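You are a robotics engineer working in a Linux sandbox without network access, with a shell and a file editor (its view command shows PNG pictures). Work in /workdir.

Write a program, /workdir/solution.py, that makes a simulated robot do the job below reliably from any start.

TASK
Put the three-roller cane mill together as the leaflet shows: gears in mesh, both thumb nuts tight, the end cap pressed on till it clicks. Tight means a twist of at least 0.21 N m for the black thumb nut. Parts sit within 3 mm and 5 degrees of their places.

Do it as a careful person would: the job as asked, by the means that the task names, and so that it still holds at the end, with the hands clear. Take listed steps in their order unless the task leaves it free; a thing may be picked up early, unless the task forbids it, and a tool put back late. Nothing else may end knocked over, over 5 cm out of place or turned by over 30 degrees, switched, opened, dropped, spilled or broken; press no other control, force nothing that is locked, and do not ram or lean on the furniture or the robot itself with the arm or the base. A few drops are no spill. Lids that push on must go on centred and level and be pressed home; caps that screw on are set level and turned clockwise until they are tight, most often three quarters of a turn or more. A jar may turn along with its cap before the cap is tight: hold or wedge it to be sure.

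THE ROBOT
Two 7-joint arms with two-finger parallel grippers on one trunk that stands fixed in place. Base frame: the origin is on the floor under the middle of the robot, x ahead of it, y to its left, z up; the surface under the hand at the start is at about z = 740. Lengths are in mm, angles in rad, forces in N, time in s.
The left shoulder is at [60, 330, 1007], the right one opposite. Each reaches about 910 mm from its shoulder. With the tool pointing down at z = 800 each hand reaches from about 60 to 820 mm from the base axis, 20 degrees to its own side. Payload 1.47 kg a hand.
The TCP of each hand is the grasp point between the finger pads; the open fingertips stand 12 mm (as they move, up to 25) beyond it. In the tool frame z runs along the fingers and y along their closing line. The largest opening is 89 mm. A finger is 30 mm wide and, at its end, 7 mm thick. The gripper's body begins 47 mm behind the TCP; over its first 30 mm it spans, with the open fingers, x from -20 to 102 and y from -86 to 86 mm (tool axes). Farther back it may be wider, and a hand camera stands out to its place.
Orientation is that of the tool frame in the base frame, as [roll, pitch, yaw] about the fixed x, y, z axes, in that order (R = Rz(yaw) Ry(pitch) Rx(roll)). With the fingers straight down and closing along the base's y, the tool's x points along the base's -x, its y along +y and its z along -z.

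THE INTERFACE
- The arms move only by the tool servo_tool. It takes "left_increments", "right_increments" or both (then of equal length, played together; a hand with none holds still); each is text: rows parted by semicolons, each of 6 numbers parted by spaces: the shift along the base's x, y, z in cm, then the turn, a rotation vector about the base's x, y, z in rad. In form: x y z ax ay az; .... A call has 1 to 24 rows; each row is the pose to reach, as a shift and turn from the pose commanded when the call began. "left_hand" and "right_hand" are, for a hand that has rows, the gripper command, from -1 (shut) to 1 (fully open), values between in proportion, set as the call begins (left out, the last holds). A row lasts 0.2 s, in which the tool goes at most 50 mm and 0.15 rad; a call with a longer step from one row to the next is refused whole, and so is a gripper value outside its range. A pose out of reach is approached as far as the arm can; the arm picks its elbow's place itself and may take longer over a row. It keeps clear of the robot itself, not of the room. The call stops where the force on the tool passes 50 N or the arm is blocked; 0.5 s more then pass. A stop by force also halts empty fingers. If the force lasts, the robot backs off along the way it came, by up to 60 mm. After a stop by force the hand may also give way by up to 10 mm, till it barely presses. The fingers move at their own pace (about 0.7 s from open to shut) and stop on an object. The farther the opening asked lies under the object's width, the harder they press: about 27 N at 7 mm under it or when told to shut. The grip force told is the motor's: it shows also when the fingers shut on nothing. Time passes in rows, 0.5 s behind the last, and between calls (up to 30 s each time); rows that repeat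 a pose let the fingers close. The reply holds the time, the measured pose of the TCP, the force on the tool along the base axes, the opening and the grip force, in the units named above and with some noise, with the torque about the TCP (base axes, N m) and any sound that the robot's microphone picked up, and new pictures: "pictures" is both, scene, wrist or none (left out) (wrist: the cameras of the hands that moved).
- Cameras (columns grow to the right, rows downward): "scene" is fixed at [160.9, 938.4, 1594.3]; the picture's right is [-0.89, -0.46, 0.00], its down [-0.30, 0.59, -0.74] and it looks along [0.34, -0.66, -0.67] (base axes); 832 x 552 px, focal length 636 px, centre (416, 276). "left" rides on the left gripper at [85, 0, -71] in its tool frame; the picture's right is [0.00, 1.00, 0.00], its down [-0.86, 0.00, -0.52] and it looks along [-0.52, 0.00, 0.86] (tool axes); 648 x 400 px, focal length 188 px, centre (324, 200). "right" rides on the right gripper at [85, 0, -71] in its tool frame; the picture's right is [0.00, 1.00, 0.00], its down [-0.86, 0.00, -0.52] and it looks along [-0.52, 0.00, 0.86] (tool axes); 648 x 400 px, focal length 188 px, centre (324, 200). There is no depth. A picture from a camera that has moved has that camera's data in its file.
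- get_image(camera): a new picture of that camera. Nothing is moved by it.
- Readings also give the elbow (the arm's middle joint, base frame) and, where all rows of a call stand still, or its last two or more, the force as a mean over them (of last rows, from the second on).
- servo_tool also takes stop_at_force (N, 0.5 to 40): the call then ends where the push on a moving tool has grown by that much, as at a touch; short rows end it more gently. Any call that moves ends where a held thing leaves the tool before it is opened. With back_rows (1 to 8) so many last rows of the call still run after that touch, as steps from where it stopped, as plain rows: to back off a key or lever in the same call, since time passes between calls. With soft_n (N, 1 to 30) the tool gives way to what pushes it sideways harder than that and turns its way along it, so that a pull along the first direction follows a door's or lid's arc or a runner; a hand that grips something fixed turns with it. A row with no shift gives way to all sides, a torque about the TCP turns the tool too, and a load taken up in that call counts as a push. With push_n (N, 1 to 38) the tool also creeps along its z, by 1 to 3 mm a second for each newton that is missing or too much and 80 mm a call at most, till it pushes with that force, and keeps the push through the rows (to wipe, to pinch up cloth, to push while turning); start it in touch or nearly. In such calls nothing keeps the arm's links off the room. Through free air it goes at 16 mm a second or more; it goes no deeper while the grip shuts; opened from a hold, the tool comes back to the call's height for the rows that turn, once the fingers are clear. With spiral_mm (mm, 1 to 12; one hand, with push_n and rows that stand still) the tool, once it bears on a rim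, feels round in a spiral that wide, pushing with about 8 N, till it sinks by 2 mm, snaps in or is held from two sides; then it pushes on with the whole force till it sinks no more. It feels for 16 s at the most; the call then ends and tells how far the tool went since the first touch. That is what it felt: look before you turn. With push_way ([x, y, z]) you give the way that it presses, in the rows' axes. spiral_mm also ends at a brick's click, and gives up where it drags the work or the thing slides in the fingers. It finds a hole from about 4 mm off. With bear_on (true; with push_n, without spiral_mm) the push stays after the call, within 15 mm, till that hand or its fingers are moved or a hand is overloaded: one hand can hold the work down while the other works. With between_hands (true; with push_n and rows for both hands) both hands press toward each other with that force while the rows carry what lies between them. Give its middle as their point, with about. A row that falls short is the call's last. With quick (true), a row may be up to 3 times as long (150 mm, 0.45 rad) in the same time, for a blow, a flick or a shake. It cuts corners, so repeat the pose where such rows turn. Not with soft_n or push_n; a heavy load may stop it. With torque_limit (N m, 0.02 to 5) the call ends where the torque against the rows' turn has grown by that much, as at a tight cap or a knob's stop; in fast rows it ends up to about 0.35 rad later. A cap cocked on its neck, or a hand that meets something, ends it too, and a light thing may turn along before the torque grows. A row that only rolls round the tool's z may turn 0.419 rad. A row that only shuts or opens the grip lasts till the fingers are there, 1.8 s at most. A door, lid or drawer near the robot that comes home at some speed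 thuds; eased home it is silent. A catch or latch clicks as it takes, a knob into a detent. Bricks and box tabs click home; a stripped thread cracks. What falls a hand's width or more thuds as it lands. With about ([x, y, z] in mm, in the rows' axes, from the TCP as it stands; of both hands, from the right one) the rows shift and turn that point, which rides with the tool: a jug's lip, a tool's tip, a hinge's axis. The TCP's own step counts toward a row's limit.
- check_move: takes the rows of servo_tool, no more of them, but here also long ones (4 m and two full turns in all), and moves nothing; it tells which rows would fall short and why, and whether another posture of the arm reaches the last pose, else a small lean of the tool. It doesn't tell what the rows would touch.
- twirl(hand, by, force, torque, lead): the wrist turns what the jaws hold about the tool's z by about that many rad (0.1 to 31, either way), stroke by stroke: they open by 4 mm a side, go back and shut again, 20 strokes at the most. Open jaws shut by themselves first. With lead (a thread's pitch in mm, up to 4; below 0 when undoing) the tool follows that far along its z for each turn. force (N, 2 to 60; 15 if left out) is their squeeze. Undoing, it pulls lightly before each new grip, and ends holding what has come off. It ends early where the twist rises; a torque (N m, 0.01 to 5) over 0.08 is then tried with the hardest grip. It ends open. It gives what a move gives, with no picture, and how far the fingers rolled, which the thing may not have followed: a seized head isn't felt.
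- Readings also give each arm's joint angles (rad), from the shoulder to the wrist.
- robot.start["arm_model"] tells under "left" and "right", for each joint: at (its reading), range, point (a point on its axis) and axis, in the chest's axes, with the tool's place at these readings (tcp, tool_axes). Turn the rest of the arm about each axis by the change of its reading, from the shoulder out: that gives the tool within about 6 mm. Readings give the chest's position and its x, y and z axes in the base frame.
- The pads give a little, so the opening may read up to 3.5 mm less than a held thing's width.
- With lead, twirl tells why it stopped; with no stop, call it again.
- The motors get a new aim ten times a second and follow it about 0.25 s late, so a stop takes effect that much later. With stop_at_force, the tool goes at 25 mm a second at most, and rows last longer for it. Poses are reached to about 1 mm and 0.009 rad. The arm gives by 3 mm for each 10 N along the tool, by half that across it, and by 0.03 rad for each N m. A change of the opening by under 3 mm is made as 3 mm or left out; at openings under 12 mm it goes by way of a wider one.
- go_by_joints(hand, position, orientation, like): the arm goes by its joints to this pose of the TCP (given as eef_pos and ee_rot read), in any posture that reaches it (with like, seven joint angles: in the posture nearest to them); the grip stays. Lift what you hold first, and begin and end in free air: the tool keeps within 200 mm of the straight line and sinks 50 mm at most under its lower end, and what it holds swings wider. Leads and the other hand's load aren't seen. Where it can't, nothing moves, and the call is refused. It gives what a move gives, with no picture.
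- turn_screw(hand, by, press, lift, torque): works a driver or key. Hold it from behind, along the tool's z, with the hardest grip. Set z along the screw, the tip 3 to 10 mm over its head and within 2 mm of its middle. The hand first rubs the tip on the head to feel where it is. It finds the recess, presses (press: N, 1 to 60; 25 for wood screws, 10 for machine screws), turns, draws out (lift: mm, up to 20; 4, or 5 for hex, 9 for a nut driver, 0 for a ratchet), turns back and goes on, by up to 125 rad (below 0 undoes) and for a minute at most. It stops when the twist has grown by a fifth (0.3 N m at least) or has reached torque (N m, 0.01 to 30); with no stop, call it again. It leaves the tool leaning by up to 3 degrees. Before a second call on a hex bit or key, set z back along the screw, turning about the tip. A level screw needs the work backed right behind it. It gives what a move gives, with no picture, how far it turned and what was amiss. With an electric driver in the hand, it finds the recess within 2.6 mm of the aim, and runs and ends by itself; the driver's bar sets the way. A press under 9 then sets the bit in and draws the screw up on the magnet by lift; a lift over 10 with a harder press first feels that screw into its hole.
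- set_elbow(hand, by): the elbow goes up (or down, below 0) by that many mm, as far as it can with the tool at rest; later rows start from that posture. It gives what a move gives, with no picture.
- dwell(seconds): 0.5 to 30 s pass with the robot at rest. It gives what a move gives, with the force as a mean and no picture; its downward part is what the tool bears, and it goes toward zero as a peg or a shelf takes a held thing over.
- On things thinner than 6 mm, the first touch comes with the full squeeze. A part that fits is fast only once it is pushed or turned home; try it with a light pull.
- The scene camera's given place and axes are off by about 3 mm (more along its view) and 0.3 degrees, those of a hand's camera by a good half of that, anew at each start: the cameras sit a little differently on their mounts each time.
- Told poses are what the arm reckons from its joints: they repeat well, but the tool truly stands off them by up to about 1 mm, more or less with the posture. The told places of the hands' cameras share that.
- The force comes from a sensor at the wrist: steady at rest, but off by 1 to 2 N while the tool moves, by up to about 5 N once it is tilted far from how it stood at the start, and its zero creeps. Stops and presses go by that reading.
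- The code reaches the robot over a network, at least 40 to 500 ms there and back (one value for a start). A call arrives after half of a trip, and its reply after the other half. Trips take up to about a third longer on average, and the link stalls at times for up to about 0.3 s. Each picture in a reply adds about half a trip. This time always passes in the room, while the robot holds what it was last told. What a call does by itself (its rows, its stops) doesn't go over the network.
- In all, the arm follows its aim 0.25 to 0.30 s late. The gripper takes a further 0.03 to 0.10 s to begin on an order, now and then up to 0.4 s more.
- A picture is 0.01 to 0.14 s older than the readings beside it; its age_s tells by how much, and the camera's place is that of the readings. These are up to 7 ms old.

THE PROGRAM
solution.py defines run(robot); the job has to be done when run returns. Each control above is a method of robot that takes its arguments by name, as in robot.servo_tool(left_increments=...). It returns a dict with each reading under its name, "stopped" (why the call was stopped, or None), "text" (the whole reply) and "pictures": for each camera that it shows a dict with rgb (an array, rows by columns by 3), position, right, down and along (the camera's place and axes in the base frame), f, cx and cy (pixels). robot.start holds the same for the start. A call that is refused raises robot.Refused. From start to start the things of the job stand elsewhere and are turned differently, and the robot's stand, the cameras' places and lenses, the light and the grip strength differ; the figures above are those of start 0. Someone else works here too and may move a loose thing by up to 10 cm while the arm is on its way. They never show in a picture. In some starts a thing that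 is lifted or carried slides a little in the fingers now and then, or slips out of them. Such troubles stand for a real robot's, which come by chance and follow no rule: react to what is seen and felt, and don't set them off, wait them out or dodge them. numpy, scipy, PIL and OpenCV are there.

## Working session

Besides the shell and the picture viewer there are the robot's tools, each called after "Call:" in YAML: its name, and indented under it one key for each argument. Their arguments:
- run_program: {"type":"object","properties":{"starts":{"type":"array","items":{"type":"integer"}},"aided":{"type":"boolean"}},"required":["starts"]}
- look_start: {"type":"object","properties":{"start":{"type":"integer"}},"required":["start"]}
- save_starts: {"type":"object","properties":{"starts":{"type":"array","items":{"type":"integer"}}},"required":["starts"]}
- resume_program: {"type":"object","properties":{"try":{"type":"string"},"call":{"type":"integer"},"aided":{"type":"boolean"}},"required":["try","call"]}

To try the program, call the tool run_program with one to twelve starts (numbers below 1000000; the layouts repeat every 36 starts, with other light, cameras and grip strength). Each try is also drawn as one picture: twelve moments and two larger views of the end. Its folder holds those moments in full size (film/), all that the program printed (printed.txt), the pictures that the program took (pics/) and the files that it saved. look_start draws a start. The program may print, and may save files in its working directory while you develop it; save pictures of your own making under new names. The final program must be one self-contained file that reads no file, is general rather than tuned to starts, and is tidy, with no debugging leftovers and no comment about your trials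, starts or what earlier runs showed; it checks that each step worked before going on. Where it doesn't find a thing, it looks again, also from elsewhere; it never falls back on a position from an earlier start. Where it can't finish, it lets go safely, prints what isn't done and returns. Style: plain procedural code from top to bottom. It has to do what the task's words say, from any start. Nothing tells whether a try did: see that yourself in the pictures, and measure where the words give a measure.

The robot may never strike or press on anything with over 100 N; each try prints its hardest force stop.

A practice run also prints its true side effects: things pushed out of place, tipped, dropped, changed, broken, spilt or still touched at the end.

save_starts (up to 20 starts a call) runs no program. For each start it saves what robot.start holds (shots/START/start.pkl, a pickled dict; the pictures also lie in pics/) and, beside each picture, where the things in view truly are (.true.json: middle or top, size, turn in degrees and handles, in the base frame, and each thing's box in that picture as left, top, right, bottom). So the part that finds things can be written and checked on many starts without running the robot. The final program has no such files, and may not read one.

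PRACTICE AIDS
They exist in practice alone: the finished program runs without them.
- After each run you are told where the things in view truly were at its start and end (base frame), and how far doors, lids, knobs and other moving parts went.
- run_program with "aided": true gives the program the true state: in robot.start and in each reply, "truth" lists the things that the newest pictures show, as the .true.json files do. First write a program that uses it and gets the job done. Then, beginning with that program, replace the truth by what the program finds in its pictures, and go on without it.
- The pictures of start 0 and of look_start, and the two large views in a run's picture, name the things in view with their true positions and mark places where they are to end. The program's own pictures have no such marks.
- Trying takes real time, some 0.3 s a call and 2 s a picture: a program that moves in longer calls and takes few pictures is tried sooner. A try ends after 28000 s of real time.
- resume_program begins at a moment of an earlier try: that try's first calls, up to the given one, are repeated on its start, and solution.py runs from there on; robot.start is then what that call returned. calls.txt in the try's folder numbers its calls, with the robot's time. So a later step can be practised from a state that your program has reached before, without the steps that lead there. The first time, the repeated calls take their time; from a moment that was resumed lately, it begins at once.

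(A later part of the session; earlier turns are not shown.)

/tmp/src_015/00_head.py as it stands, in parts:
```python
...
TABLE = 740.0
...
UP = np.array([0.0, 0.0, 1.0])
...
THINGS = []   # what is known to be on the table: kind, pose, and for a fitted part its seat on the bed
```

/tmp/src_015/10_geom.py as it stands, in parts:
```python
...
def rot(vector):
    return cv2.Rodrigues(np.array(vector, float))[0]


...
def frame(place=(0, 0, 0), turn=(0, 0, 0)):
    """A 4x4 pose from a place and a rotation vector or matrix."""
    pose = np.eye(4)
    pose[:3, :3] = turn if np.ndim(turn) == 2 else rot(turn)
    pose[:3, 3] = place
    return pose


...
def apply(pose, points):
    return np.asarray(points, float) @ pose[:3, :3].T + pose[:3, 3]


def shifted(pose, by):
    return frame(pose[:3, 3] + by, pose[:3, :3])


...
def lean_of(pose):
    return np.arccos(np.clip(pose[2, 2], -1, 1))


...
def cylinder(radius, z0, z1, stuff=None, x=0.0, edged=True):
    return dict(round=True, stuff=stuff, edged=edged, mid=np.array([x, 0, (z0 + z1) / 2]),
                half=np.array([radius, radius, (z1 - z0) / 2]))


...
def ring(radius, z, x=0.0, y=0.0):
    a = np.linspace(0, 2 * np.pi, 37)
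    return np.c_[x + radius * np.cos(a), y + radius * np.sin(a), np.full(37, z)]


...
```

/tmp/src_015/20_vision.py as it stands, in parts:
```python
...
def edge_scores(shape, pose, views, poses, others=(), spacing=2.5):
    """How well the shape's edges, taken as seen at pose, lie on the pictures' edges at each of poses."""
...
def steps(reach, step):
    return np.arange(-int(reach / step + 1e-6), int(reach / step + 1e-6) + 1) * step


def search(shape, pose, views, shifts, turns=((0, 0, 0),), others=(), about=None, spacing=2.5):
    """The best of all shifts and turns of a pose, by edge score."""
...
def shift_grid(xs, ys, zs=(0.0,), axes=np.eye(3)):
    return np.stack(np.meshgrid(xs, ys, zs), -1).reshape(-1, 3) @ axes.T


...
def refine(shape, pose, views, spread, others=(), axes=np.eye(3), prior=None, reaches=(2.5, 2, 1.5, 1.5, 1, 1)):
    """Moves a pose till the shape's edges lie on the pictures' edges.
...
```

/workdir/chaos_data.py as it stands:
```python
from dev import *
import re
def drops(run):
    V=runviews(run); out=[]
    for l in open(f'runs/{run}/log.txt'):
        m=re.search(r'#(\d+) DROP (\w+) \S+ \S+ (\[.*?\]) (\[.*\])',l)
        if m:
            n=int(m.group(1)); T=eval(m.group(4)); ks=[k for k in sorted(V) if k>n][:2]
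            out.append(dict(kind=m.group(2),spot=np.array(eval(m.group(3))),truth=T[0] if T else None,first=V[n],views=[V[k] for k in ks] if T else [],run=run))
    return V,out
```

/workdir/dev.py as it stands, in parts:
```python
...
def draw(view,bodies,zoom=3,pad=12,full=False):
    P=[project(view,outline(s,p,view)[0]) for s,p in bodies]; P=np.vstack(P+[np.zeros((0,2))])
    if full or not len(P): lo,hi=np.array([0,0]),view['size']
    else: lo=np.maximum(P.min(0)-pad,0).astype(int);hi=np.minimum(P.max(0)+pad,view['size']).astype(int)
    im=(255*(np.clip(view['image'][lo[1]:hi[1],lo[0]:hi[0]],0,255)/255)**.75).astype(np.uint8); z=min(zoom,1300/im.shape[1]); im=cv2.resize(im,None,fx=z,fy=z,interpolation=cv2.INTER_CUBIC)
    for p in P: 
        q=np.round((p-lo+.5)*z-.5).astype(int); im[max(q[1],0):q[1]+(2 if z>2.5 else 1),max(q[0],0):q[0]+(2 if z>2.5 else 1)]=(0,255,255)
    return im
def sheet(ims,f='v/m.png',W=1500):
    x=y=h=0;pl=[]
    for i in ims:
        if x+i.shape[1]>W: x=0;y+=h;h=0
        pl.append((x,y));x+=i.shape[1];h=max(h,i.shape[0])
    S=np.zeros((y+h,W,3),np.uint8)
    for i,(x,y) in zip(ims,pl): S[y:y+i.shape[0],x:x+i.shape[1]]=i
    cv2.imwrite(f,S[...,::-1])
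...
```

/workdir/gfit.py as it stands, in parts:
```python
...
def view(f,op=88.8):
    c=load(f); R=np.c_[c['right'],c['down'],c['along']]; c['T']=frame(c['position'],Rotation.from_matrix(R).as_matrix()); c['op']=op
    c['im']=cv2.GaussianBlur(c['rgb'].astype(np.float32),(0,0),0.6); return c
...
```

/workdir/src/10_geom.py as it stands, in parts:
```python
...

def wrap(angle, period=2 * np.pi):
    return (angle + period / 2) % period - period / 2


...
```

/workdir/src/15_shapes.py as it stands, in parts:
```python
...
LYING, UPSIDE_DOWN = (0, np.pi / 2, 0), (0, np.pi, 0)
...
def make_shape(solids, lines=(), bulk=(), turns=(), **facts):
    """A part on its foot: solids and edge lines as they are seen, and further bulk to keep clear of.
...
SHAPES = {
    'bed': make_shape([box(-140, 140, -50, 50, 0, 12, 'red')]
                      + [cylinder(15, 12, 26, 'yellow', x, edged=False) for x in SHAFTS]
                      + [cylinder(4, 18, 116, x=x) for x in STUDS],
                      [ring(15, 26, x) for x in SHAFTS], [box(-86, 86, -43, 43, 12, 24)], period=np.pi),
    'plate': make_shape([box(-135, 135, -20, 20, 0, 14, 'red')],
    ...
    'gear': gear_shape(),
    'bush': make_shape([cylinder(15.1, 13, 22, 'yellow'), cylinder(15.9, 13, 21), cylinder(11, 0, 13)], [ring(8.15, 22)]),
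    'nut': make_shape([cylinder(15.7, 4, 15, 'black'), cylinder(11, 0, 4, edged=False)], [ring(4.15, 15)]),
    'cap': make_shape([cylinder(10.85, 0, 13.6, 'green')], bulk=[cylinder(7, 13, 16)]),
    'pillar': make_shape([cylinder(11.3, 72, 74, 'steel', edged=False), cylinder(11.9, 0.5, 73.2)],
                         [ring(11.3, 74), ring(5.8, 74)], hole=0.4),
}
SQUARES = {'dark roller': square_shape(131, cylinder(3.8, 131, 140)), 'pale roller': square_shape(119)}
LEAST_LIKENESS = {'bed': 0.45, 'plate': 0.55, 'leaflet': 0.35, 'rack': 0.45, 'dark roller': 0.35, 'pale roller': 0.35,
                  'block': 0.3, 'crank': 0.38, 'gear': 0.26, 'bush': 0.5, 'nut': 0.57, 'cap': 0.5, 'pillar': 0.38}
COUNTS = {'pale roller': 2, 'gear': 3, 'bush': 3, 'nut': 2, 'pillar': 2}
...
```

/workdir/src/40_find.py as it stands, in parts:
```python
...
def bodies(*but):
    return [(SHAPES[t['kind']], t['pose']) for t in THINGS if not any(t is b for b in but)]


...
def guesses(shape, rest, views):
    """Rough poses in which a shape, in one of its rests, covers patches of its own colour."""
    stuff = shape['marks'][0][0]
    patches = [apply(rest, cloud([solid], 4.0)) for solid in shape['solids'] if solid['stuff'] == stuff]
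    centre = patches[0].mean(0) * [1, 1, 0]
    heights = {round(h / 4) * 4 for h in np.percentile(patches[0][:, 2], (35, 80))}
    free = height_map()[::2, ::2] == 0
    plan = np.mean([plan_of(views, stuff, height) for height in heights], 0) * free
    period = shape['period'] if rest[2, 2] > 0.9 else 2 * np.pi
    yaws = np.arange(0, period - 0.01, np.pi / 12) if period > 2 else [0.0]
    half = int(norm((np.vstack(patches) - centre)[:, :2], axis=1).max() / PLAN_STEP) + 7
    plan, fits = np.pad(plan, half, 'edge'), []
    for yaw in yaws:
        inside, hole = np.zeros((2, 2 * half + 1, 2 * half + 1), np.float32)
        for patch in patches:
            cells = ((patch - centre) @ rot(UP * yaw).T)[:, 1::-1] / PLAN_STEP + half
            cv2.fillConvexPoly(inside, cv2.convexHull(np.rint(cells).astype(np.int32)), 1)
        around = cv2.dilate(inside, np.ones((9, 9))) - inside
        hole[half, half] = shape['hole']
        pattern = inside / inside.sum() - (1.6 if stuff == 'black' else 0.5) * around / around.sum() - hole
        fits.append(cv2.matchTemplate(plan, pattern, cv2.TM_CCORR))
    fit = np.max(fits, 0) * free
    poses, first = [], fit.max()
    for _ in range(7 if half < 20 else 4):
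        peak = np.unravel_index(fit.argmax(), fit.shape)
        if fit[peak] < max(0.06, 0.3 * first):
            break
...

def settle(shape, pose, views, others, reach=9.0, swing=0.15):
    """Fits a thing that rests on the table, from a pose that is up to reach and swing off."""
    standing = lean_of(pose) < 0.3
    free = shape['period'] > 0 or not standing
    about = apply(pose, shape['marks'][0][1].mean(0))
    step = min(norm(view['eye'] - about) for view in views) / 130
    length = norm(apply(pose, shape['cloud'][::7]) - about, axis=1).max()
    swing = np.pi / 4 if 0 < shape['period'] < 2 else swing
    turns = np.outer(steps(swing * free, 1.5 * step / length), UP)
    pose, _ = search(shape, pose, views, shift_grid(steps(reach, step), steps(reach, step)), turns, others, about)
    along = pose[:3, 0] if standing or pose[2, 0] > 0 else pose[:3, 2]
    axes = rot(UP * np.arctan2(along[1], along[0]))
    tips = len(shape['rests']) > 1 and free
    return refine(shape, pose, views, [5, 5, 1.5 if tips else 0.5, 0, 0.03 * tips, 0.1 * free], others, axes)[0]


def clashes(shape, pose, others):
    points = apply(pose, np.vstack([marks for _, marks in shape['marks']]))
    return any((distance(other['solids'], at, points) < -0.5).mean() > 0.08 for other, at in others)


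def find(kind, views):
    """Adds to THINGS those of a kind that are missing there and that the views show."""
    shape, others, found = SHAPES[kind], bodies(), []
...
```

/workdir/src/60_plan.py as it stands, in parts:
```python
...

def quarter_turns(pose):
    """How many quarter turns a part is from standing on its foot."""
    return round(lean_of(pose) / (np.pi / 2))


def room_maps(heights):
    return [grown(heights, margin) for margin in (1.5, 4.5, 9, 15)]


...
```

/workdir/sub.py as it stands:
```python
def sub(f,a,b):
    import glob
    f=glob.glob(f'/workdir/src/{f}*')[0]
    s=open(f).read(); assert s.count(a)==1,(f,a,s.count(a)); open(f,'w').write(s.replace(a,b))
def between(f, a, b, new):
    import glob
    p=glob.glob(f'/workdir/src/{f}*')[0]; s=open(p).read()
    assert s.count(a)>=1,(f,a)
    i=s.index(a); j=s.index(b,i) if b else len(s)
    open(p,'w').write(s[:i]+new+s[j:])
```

View /workdir/v/m.png

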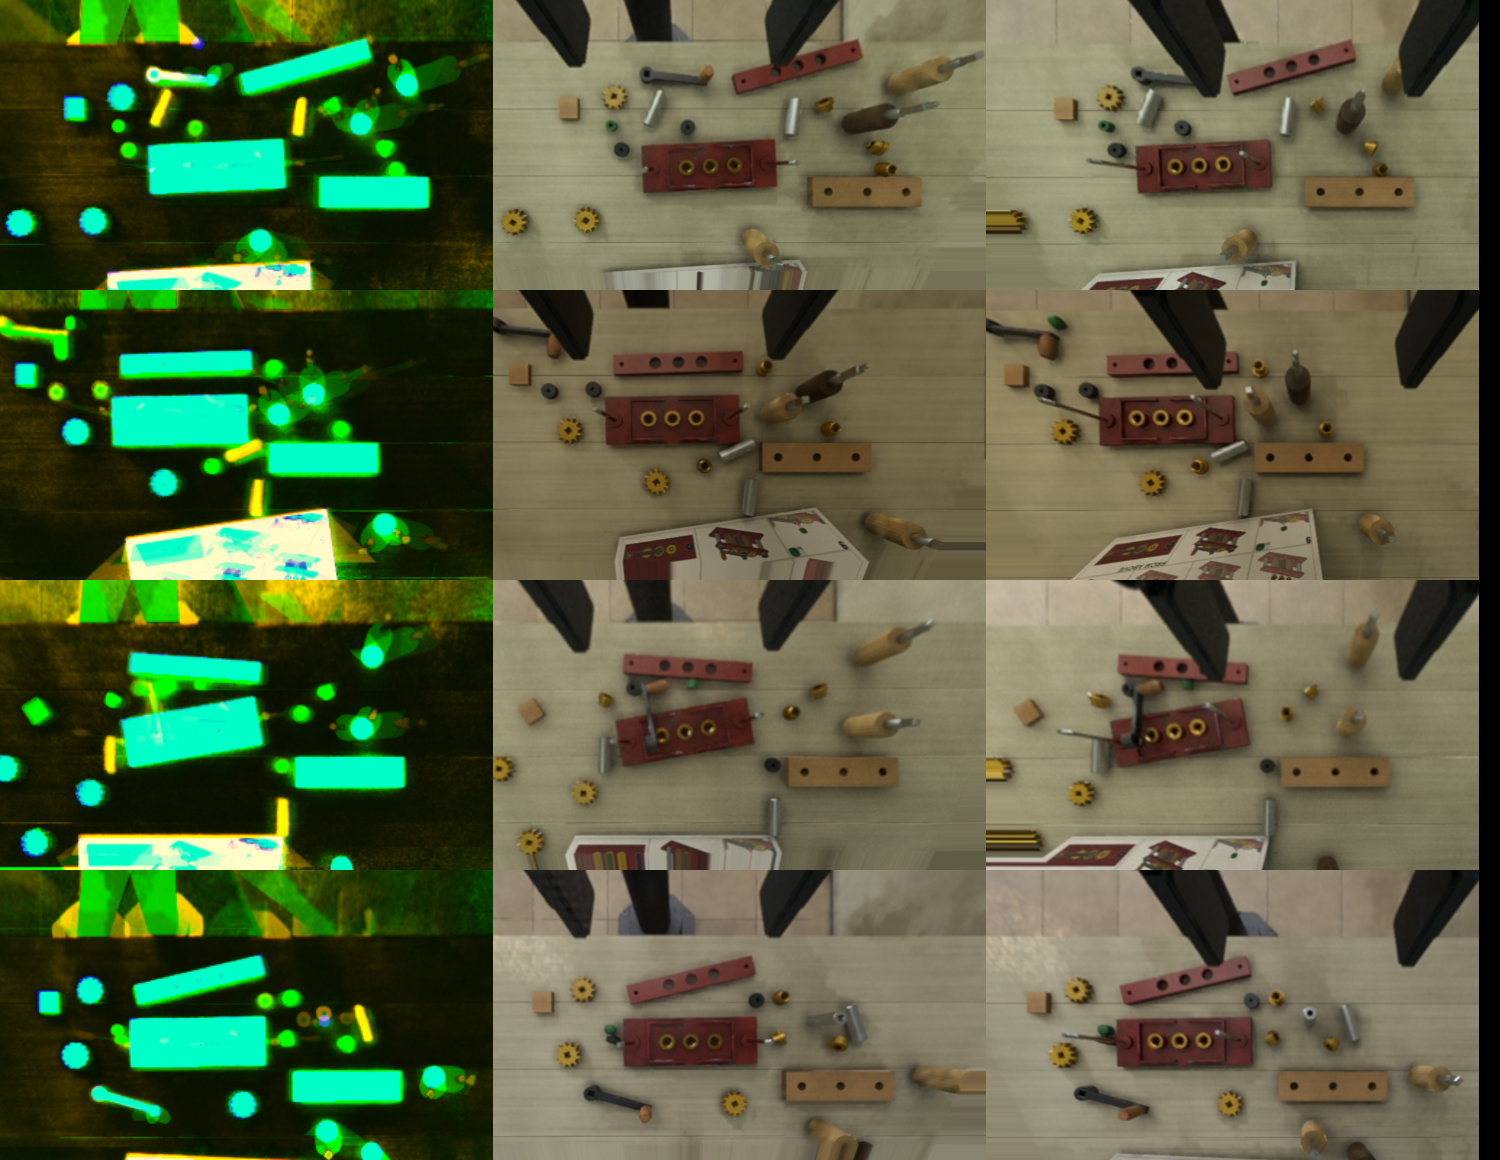

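```bash
cd /workdir; cat > /tmp/e.py <<'E'
from sub import *
between('15',"    'bush': make_shape","}\nSQUARES","""    'bush': make_shape([cylinder(15.1, 13, 22, 'yellow'), cylinder(15.9, 13, 21), cylinder(11, 0, 13)],
                       [ring(8.15, 22), ring(8.15, 0)], turns=[(0, 1.22, 0), LYING, UPSIDE_DOWN]),
    'nut': make_shape([cylinder(15.7, 4, 15, 'black'), cylinder(11, 0, 4, edged=False)],
                      [ring(4.15, 15), ring(4.15, 0), ring(10.9, 0)], turns=[LYING, UPSIDE_DOWN]),
    'cap': make_shape([cylinder(10.85, 0, 13.6, 'green')], [ring(4.3, 0)], [cylinder(7, 13, 16)], [LYING, UPSIDE_DOWN]),
    'pillar': make_shape([cylinder(11.3, 72, 74, 'steel', edged=False), cylinder(11.9, 0.5, 73.2, 'steel')],
                         [ring(11.3, 74), ring(5.8, 74), ring(5.8, 0.5)], turns=[LYING], hole=0.4,
                         ends=[np.eye(4), frame(UP * 74, UPSIDE_DOWN)]),
""")
between('60','def quarter_turns','def room_maps','')
sub('10','def wrap(','''def quarter_turns(pose):
    """How many quarter turns a part is from standing on its foot."""
    return round(lean_of(pose) / (np.pi / 2))


def wrap(''')
sub('40',"centre = patches[0].mean(0) * [1, 1, 0]","centre = max(patches, key=len).mean(0) * [1, 1, 0]")
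sub('40',"hole[half, half] = shape['hole']","hole[half, half] = shape['hole'] * rest[2, 2]")
between('40','def settle','def clashes','''def settle(shape, pose, views, others, reach=9.0, swing=0.15):
    """Fits a thing that rests on the table, from a pose that is up to reach and swing off."""
    free = shape['period'] > 0 or abs(pose[2, 2]) < 0.95
    about = apply(pose, max((marks for _, marks in shape['marks'] if _ == shape['marks'][0][0]), key=len).mean(0))
    step = min(norm(view['eye'] - about) for view in views) / 130
    length = norm(apply(pose, shape['cloud'][::7]) - about, axis=1).max()
    swing = np.pi / 4 if 0 < shape['period'] < 2 else swing
    turns = np.outer(steps(swing * free, 1.5 * step / length), UP)
    pose, _ = search(shape, pose, views, shift_grid(steps(reach, step), steps(reach, step)), turns, others, about)
    along = pose[:3, 0] if shape['period'] or not free else pose[:3, 2]
    tips = len(shape['rests']) > 1 and free
    spread = [5, 5, 1.5 if tips else 0.5, 0, 0.03 * tips, 0.1 * free]
    return refine(shape, pose, views, spread, others, rot(UP * np.arctan2(along[1], along[0])))[0]


def rests_about(shape, pose):
    """The poses in which a part may have come to rest with its middle where that of the pose is."""
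    place = np.r_[apply(pose, shape['middle'])[:2], TABLE]
    return [frame(place, UP * yaw) @ shifted(rest, -apply(rest, shape['middle']) * [1, 1, 0])
            for rest in shape['rests'] for yaw in (np.arange(0, 6.2, np.pi / 6) if quarter_turns(rest) == 1 else [0])]


''')
E
PYTHONPATH=. python /tmp/e.py; cat > t.py <<'E'
from chaos_data import *
ims=[]
for s in (0,3,5,12):
    V,D=drops(f'016_start{s}')
    for d in D:
        k=d['kind']
        if k not in('bush','nut') : continue
        sh=SHAPES[k]; c=np.array(d['truth'][0]); 
        THINGS[:]=[t for t in d['views'][0]['facts']['things'] if 'fake' not in t]; others=bodies()
        line='%d %s %3d'%(s,k,d['truth'][1])
        for views in (d['views'][:1],d['views']):
            t0=time.time(); best={}
            for p in rests_about(sh,frame(c+[2,-2,0])@frame(-sh['middle'])):
                q=settle(sh,p,views,others,6,0.26); e=edge_scores(sh,q,views,[q],others)[0]; key=round(np.degrees(lean_of(p)))
                if e>best.get(key,(0,))[0]: best[key]=(e,q)
            line+=' | '+' '.join('%d:%.2f'%(a,b[0]) for a,b in best.items())
        q=max(best.values(),key=lambda b:b[0])[1]
        print(line,'err',(apply(q,sh['middle'])-c).round(1),'%.1fs'%(time.time()-t0))
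        if d['truth'][1]>0: ims.append(draw(views[-1],[(sh,q)],4,8))
sheet(ims)
E
python t.py
```

```text
0 bush 180 | 0:0.64 70:0.21 90:0.24 180:0.65 | 0:0.56 70:0.26 90:0.17 180:0.58 err [0.8 1.3 0.4] 2.8s
0 bush  70 | 0:0.35 70:0.55 90:0.29 180:0.31 | 0:0.35 70:0.57 90:0.20 180:0.29 err [1.4 1.2 0.1] 2.8s
0 bush  70 | 0:0.35 70:0.53 90:0.22 180:0.30 | 0:0.29 70:0.41 90:0.23 180:0.28 err [1.6 1.5 0.4] 2.3s
0 nut   0 | 0:0.70 90:0.12 180:0.45 | 0:0.69 90:0.22 180:0.46 err [ 1.7  1.2 -0.1] 1.0s
0 nut   0 | 0:0.69 90:0.15 180:0.45 | 0:0.67 90:0.21 180:0.44 err [-1.3  3.   0.3] 0.9s
3 bush 180 | 0:0.71 70:0.24 90:0.23 180:0.70 | 0:0.56 70:0.27 90:0.20 180:0.62 err [ 1.8 -2.3  0.8] 1.9s
3 bush 180 | 0:0.63 70:0.23 90:0.17 180:0.66 | 0:0.47 70:0.24 90:0.16 180:0.61 err [ 1.2 -2.1  0.4] 2.3s
3 bush 180 | 0:0.72 70:0.25 90:0.20 180:0.71 | 0:0.50 70:0.25 90:0.16 180:0.62 err [ 0.1 -3.2  0.5] 2.1s
3 nut   0 | 0:0.72 90:0.12 180:0.46 | 0:0.68 90:0.20 180:0.45 err [ 1.1  0.5 -0.2] 0.8s
3 nut   0 | 0:0.66 90:0.15 180:0.46 | 0:0.65 90:0.23 180:0.45 err [ 1.8  0.7 -0.1] 1.0s
5 bush  70 | 0:0.34 70:0.50 90:0.26 180:0.32 | 0:0.29 70:0.37 90:0.25 180:0.28 err [ 0.7  1.  -0.6] 1.8s
5 bush 180 | 0:0.76 70:0.21 90:0.19 180:0.69 | 0:0.50 70:0.22 90:0.17 180:0.60 err [2.2 1.4 0.4] 1.8s
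5 nut   0 | 0:0.70 90:0.11 180:0.45 | 0:0.67 90:0.17 180:0.47 err [ 1.   1.2 -0. ] 0.6s
5 bush  70 | 0:0.32 70:0.55 90:0.16 180:0.26 | 0:0.29 70:0.49 90:0.21 180:0.26 err [-1.3  1.8  1.1] 2.4s
5 nut 180 | 0:0.42 90:0.14 180:0.41 | 0:0.42 90:0.17 180:0.42 err [0.8 0.9 0.7] 1.1s
12 bush 180 | 0:0.58 70:0.17 90:0.23 180:0.65 | 0:0.38 70:0.24 90:0.16 180:0.60 err [ 0.7 -2.2  0.7] 3.5s
12 bush  70 | 0:0.30 70:0.49 90:0.19 180:0.28 | 0:0.25 70:0.45 90:0.14 180:0.24 err [ 1.  -1.9  1.1] 2.2s
12 bush  70 | 0:0.29 70:0.50 90:0.23 180:0.21 | 0:0.36 70:0.54 90:0.22 180:0.25 err [ 1.4 -1.6  1.3] 2.2s
12 nut   0 | 0:0.68 90:0.09 180:0.46 | 0:0.65 90:0.23 180:0.45 err [ 0.2 -2.5 -0. ] 0.9s
12 nut  90 | 0:0.14 90:0.48 180:0.14 | 0:0.17 90:0.52 180:0.16 err [ 0.9 -1.1 -0.2] 1.0s
```

View /workdir/v/m.png

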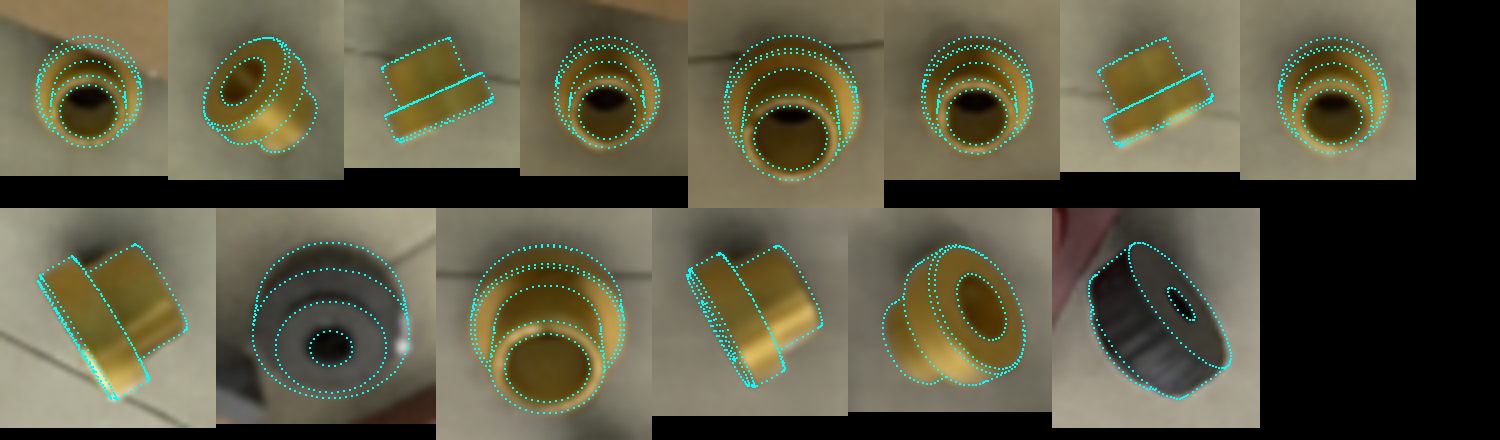

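```bash
cd /workdir && ls && wc -l src/*.py && cat build.sh && cat src/00* src/10* src/15*
```

```text
build.sh
chaos_data.py
dev.py
gfit.py
lg
lib0.py
lib1.py
mont.py
pics
resume.py
runs
shots
solution.py
src
start0
sub.py
t.py
tfind.py
v
vt.py
   18 src/00_head.py
   37 src/05_dev.py
  162 src/10_geom.py
  100 src/15_shapes.py
  144 src/20_vision.py
   61 src/30_hand.py
  202 src/40_find.py
  240 src/50_move.py
  218 src/60_plan.py
  148 src/70_look.py
  323 src/80_job.py
 1653 total
#!/bin/bash
# build.sh          -> dev solution.py ; build.sh final -> solution.py without dev lines
cd /workdir
if [ "$1" = final ]; then cat $(ls src/*.py | grep -v dev) | grep -v '#DEV$' > solution.py
else cat src/*.py $2 > solution.py; fi
python -c "import ast;ast.parse(open('solution.py').read())" && wc -l solution.py
"""Puts the three-roller cane mill together as its leaflet shows.

The parts are found by fitting their shapes to the wrist cameras' pictures. Each is then picked up,
measured in the fingers, set into its seat by feel and looked at again. Lengths are in mm.
"""
import cv2
import numpy as np
from numpy.linalg import inv, norm
from scipy.spatial.transform import Rotation

HANDS = ('left', 'right')
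TABLE = 740.0
FULL_OPENING = 88.8
UP = np.array([0.0, 0.0, 1.0])

NOW = {}      # the robot and its latest reading
ARMS = {}     # per hand: its model, its camera's mount and what it holds
THINGS = []   # what is known to be on the table: kind, pose, and for a fitted part its seat on the bed


# ---------------------------------------------------------------- frames

def rot(vector):
    return cv2.Rodrigues(np.array(vector, float))[0]


def rot_vector(matrix):
    return Rotation.from_matrix(matrix).as_rotvec()


def frame(place=(0, 0, 0), turn=(0, 0, 0)):
    """A 4x4 pose from a place and a rotation vector or matrix."""
    pose = np.eye(4)
    pose[:3, :3] = turn if np.ndim(turn) == 2 else rot(turn)
    pose[:3, 3] = place
    return pose


def upright(x, y, z, yaw=0.0):
    return frame((x, y, z), (0, 0, yaw))


def apply(pose, points):
    return np.asarray(points, float) @ pose[:3, :3].T + pose[:3, 3]


def shifted(pose, by):
    return frame(pose[:3, 3] + by, pose[:3, :3])


def turned(pose, vector, about):
    """The pose turned by a rotation vector about a point."""
    return frame(about) @ frame(turn=vector) @ frame(-np.asarray(about, float)) @ pose


def yaw_of(pose):
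    return np.arctan2(pose[1, 0], pose[0, 0])


def lean_of(pose):
    return np.arccos(np.clip(pose[2, 2], -1, 1))


def quarter_turns(pose):
    """How many quarter turns a part is from standing on its foot."""
    return round(lean_of(pose) / (np.pi / 2))


def wrap(angle, period=2 * np.pi):
    return (angle + period / 2) % period - period / 2


def heading(angle):
    return np.array([np.cos(angle), np.sin(angle), 0.0])


# ---------------------------------------------------------------- solids

def cylinder(radius, z0, z1, stuff=None, x=0.0, edged=True):
    return dict(round=True, stuff=stuff, edged=edged, mid=np.array([x, 0, (z0 + z1) / 2]),
                half=np.array([radius, radius, (z1 - z0) / 2]))


def box(x0, x1, y0, y1, z0, z1, stuff=None, edged=True):
    low, high = np.array([x0, y0, z0], float), np.array([x1, y1, z1], float)
    return dict(round=False, stuff=stuff, edged=edged, mid=(low + high) / 2, half=np.abs(high - low) / 2)


def ring(radius, z, x=0.0, y=0.0):
    a = np.linspace(0, 2 * np.pi, 37)
    return np.c_[x + radius * np.cos(a), y + radius * np.sin(a), np.full(37, z)]


def oblong(half_x, half_y, z, x=0.0, y=0.0):
    corners = np.array([[1, 1], [-1, 1], [-1, -1], [1, -1], [1, 1]]) * [half_x, half_y]
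    return np.c_[corners + [x, y], np.full(5, z)]


def solid_lines(solid, eye):
    """The lines along which a solid shows edges to an eye."""
    (x, y, z), (a, b, c) = solid['mid'], solid['half']
    if solid['round']:
        lines = [ring(a, z - c, x, y), ring(a, z + c, x, y)]
        spread = np.arccos(min(1.0, a / max(np.hypot(eye[0] - x, eye[1] - y), 1e-6)))
        toward = np.arctan2(eye[1] - y, eye[0] - x)
        feet = [[x, y, z - c] + a * heading(toward + s * spread) for s in (-1, 1) if spread]
    else:
        lines = [oblong(a, b, z - c, x, y), oblong(a, b, z + c, x, y)]
        feet = lines[0][:4]
    return lines + [np.array([foot, foot + [0, 0, 2 * c]]) for foot in feet]


def along_lines(lines, spacing):
    """Evenly spread points on polylines, and the lines' directions there."""
    points, ways = [], []
    for line in lines:
        steps = np.diff(line, axis=0)
        lengths = norm(steps, axis=1)
        ends = np.cumsum(lengths)
        count = max(1, int(round(ends[-1] / spacing)))
        at = (np.arange(count) + 0.5) * ends[-1] / count
        k = np.searchsorted(ends, at)
        ways.append(steps[k] / lengths[k, None])
        points.append(line[k + 1] - ways[-1] * (ends[k] - at)[:, None])
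    return np.vstack(points), np.vstack(ways)


def entry(solid, eye, rays, grow=0.0):
    """The t at which each line eye + t * ray enters the solid; inf where it misses."""
    start, half = eye - solid['mid'], solid['half'] + grow
    with np.errstate(all='ignore'):
        a, b = (-half - start) / rays, (half - start) / rays
        near, far = np.maximum.reduce(list(np.minimum(a, b).T)), np.minimum.reduce(list(np.maximum(a, b).T))
        if solid['round']:
            aa, bb = (rays[:, :2] ** 2).sum(1), rays[:, :2] @ start[:2]
            root = np.sqrt(bb * bb - aa * (start[:2] @ start[:2] - half[0] ** 2))
            near, far = np.maximum(near, (-bb - root) / aa), np.minimum(far, (root - bb) / aa)
        return np.where((near < far) & (far > 0), near, np.inf)


def hidden(points, eye, bodies, grow):
    """Which points are hidden from the eye by bodies, each given as (shape, pose)."""
    result, rays = np.zeros(len(points), bool), points - eye
    squares = (rays * rays).sum(1)
    for shape, pose in bodies:
        middle = apply(pose, shape['middle']) - eye
        part = np.clip(rays @ middle / squares, 0, 1)
        near = np.flatnonzero(part * (part * squares - 2 * rays @ middle) + middle @ middle < (shape['radius'] + 3) ** 2)
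        if len(near):
            start, turned_rays = (eye - pose[:3, 3]) @ pose[:3, :3], rays[near] @ pose[:3, :3]
            for solid in shape['solids']:
                result[near] |= entry(solid, start, turned_rays, grow) < 1
    return result


def distance(solids, pose, points):
    """Signed distance from each point to the nearest of the solids."""
    local = apply(inv(pose), points)
    best = np.full(local.shape[:-1], np.inf)
    for solid in solids:
        d = np.abs(local - solid['mid'])
        if solid['round']:
            d = np.stack([np.hypot(d[..., 0], d[..., 1]), d[..., 2]], -1) - solid['half'][1:]
        else:
            d = d - solid['half']
        best = np.minimum(best, norm(np.maximum(d, 0), axis=-1) + np.minimum(d.max(-1), 0))
    return best


def cloud(solids, spacing):
    """Points all over the solids' surfaces."""
    points = []
    for solid in solids:
        half = solid['half']
        grid = np.stack(np.meshgrid(*[np.linspace(-h, h, int(2 * h / spacing) + 2) for h in half]), -1).reshape(-1, 3)
        grid = grid[(np.abs(grid) > half - 1e-6).any(1)]
        if solid['round']:
            grid[:, :2] *= (np.abs(grid[:, :2]).max(1) / (norm(grid[:, :2], axis=1) + 1e-9))[:, None]
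        points.append(grid + solid['mid'])
    return np.vstack(points)


# ---------------------------------------------------------------- the parts

LYING, UPSIDE_DOWN = (0, np.pi / 2, 0), (0, np.pi, 0)


def resting(points, turn):
    """The pose in which points, so turned, rest on the ground."""
    return frame(-UP * (points @ rot(turn).T)[:, 2].min(), turn)


def make_shape(solids, lines=(), bulk=(), turns=(), **facts):
    """A part on its foot: solids and edge lines as they are seen, and further bulk to keep clear of.

    It is looked for by the colour of its first solid, standing or in the rests that the turns give.
    period is the turn about z after which the part is the same again (0 if it is round).
    """
    points = cloud(list(solids) + list(bulk), 3.0)
    low, high = points.min(0), points.max(0)
    marks = [(s['stuff'], cloud([dict(s, half=s['half'] * 0.8)], s['half'].max() / 3)) for s in solids if s['stuff']]
    return dict(dict(period=0.0, hole=0.0, ends=[np.eye(4)]), solids=solids, lines=list(lines), cloud=points, marks=marks,
                top=high[2], middle=(low + high) / 2, radius=norm(high - low) / 2,
                rests=[np.eye(4)] + [resting(points, turn) for turn in turns], **facts)


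def roller_shape(stuff, square_top, *pin):
    return make_shape([cylinder(22.4, 14.5, 76, stuff), cylinder(8, 0, 14.5), cylinder(8, 76, 102),
                       cylinder(6.3, 102, square_top, 'steel', edged=False), *pin], turns=[LYING])


def square_shape(top, *pin):
    """The square end of a roller's shaft."""
    return make_shape([box(-5.6, 5.6, -5.6, 5.6, 102, top - 1.3), *pin], [oblong(4.6, 4.6, top)], period=np.pi / 2)


def gear_shape():
    flank = np.array([[18.9, 5.1, 12], [19.6, 1.7, 12], [24, 1.3, 12], [26.2, 0.4, 12]])
    tooth = np.vstack([flank * [1, -1, 1], flank[::-1]])
    teeth = np.vstack([tooth[1:] @ rot(UP * k * np.pi / 6).T for k in range(12)])
    return make_shape([cylinder(19.5, 0, 12, 'yellow', edged=False), cylinder(26, 0, 11.5, edged=False)],
                      [teeth, oblong(6.9, 6.9, 12)], [cylinder(27.3, 0, 12)], period=np.pi / 2)


def leaflet_shape():
    """The leaflet leans on its prop, and is known by the red view from above in its corner."""
    sheet = make_shape([box(21, 70, -194, -57, -1, 0, 'red'), box(0, 300, -210.5, 210.5, -1, 0, 'steel')], period=2 * np.pi)
    return dict(sheet, rests=[frame((0, 0, 3), (0, -np.pi / 3, 0))])


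SHAFTS, STUDS = (0, -48, 48), (-118, 118)
SHAPES = {
    'bed': make_shape([box(-140, 140, -50, 50, 0, 12, 'red')]
                      + [cylinder(15, 12, 26, 'yellow', x, edged=False) for x in SHAFTS]
                      + [cylinder(4, 18, 116, x=x) for x in STUDS],
                      [ring(15, 26, x) for x in SHAFTS], [box(-86, 86, -43, 43, 12, 24)], period=np.pi),
    'plate': make_shape([box(-135, 135, -20, 20, 0, 14, 'red')],
                        [ring(12.2, 14, x) for x in SHAFTS] + [ring(4.6, 14, x) for x in STUDS], period=np.pi),
    'leaflet': leaflet_shape(),
    'rack': make_shape([box(-110, 110, -30, 30, 0, 18, 'wood')], [ring(8.3, 18, x) for x in (-80, 0, 80)], period=np.pi),
    'dark roller': roller_shape('dark', 131, cylinder(3.7, 131, 140, edged=False)),
    'pale roller': roller_shape('wood', 119),
    'block': make_shape([box(-22, 22, -20, 20, 0, 10, 'wood')], period=np.pi),
    'crank': make_shape([box(12, 112, -7.8, 7.8, 10.5, 17.5, 'black'), cylinder(14.9, 0, 17.9, 'black'),
                         cylinder(9, 18, 61.7, 'wood', 118, edged=False), cylinder(12, 32, 52, x=118, edged=False)],
                        [oblong(6.6, 6.6, 17.9), ring(9.05, 61.7, 118)], [box(112, 128, -8, 8, 10, 18)],
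                        turns=[(0, 0.087, 0), (1.57, 0.02, -0.02), (-1.57, 0.02, 0.02)], period=2 * np.pi),
    'gear': gear_shape(),
    'bush': make_shape([cylinder(15.1, 13, 22, 'yellow'), cylinder(15.9, 13, 21), cylinder(11, 0, 13)],
                       [ring(8.15, 22), ring(8.15, 0)], turns=[(0, 1.22, 0), LYING, UPSIDE_DOWN]),
    'nut': make_shape([cylinder(15.7, 4, 15, 'black'), cylinder(11, 0, 4, edged=False)],
                      [ring(4.15, 15), ring(4.15, 0), ring(10.9, 0)], turns=[LYING, UPSIDE_DOWN]),
    'cap': make_shape([cylinder(10.85, 0, 13.6, 'green')], [ring(4.3, 0)], [cylinder(7, 13, 16)], [LYING, UPSIDE_DOWN]),
    'pillar': make_shape([cylinder(11.3, 72, 74, 'steel', edged=False), cylinder(11.9, 0.5, 73.2, 'steel')],
                         [ring(11.3, 74), ring(5.8, 74), ring(5.8, 0.5)], turns=[LYING], hole=0.4,
                         ends=[np.eye(4), frame(UP * 74, UPSIDE_DOWN)]),
}
SQUARES = {'dark roller': square_shape(131, cylinder(3.8, 131, 140)), 'pale roller': square_shape(119)}
LEAST_LIKENESS = {'bed': 0.45, 'plate': 0.55, 'leaflet': 0.35, 'rack': 0.45, 'dark roller': 0.35, 'pale roller': 0.35,
                  'block': 0.3, 'crank': 0.38, 'gear': 0.26, 'bush': 0.5, 'nut': 0.57, 'cap': 0.5, 'pillar': 0.38}
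COUNTS = {'pale roller': 2, 'gear': 3, 'bush': 3, 'nut': 2, 'pillar': 2}

# Mean and spread of each stuff's lightness, redness and yellowness, as logs against the table top's.
COLOURS = {
    'table': ((-0.05, 0.0, 0.0), (0.3, 0.035, 0.04)),
    'red': ((-0.8, 0.62, -0.03), (0.5, 0.2, 0.12)),
    'yellow': ((-0.5, 0.17, 0.8), (0.55, 0.08, 0.27)),
    'wood': ((-0.15, 0.17, 0.22), (0.3, 0.07, 0.08)),
    'dark': ((-0.95, 0.13, 0.1), (0.3, 0.06, 0.1)),
    'black': ((-1.15, -0.06, -0.14), (0.35, 0.06, 0.08)),
    'steel': ((-0.15, -0.04, -0.13), (0.35, 0.04, 0.06)),
    'green': ((-0.6, -0.6, 0.25), (0.5, 0.25, 0.2)),
}

# The leaflet's steps: each part's kind, and where along the bed it goes.
STEPS = [[('dark roller', 0), ('pale roller', -48), ('pale roller', 48)], [('pillar', x) for x in STUDS], [('plate', 0)],
         [('bush', x) for x in SHAFTS], [('nut', x) for x in STUDS], [('gear', x) for x in SHAFTS[::-1]],
         [('crank', 0)], [('cap', 0)]]
SEAT_HEIGHTS = {'dark roller': 16, 'pale roller': 16, 'pillar': 20, 'plate': 94, 'bush': 95, 'nut': 108,
                'gear': 117, 'crank': 129, 'cap': 148}
```

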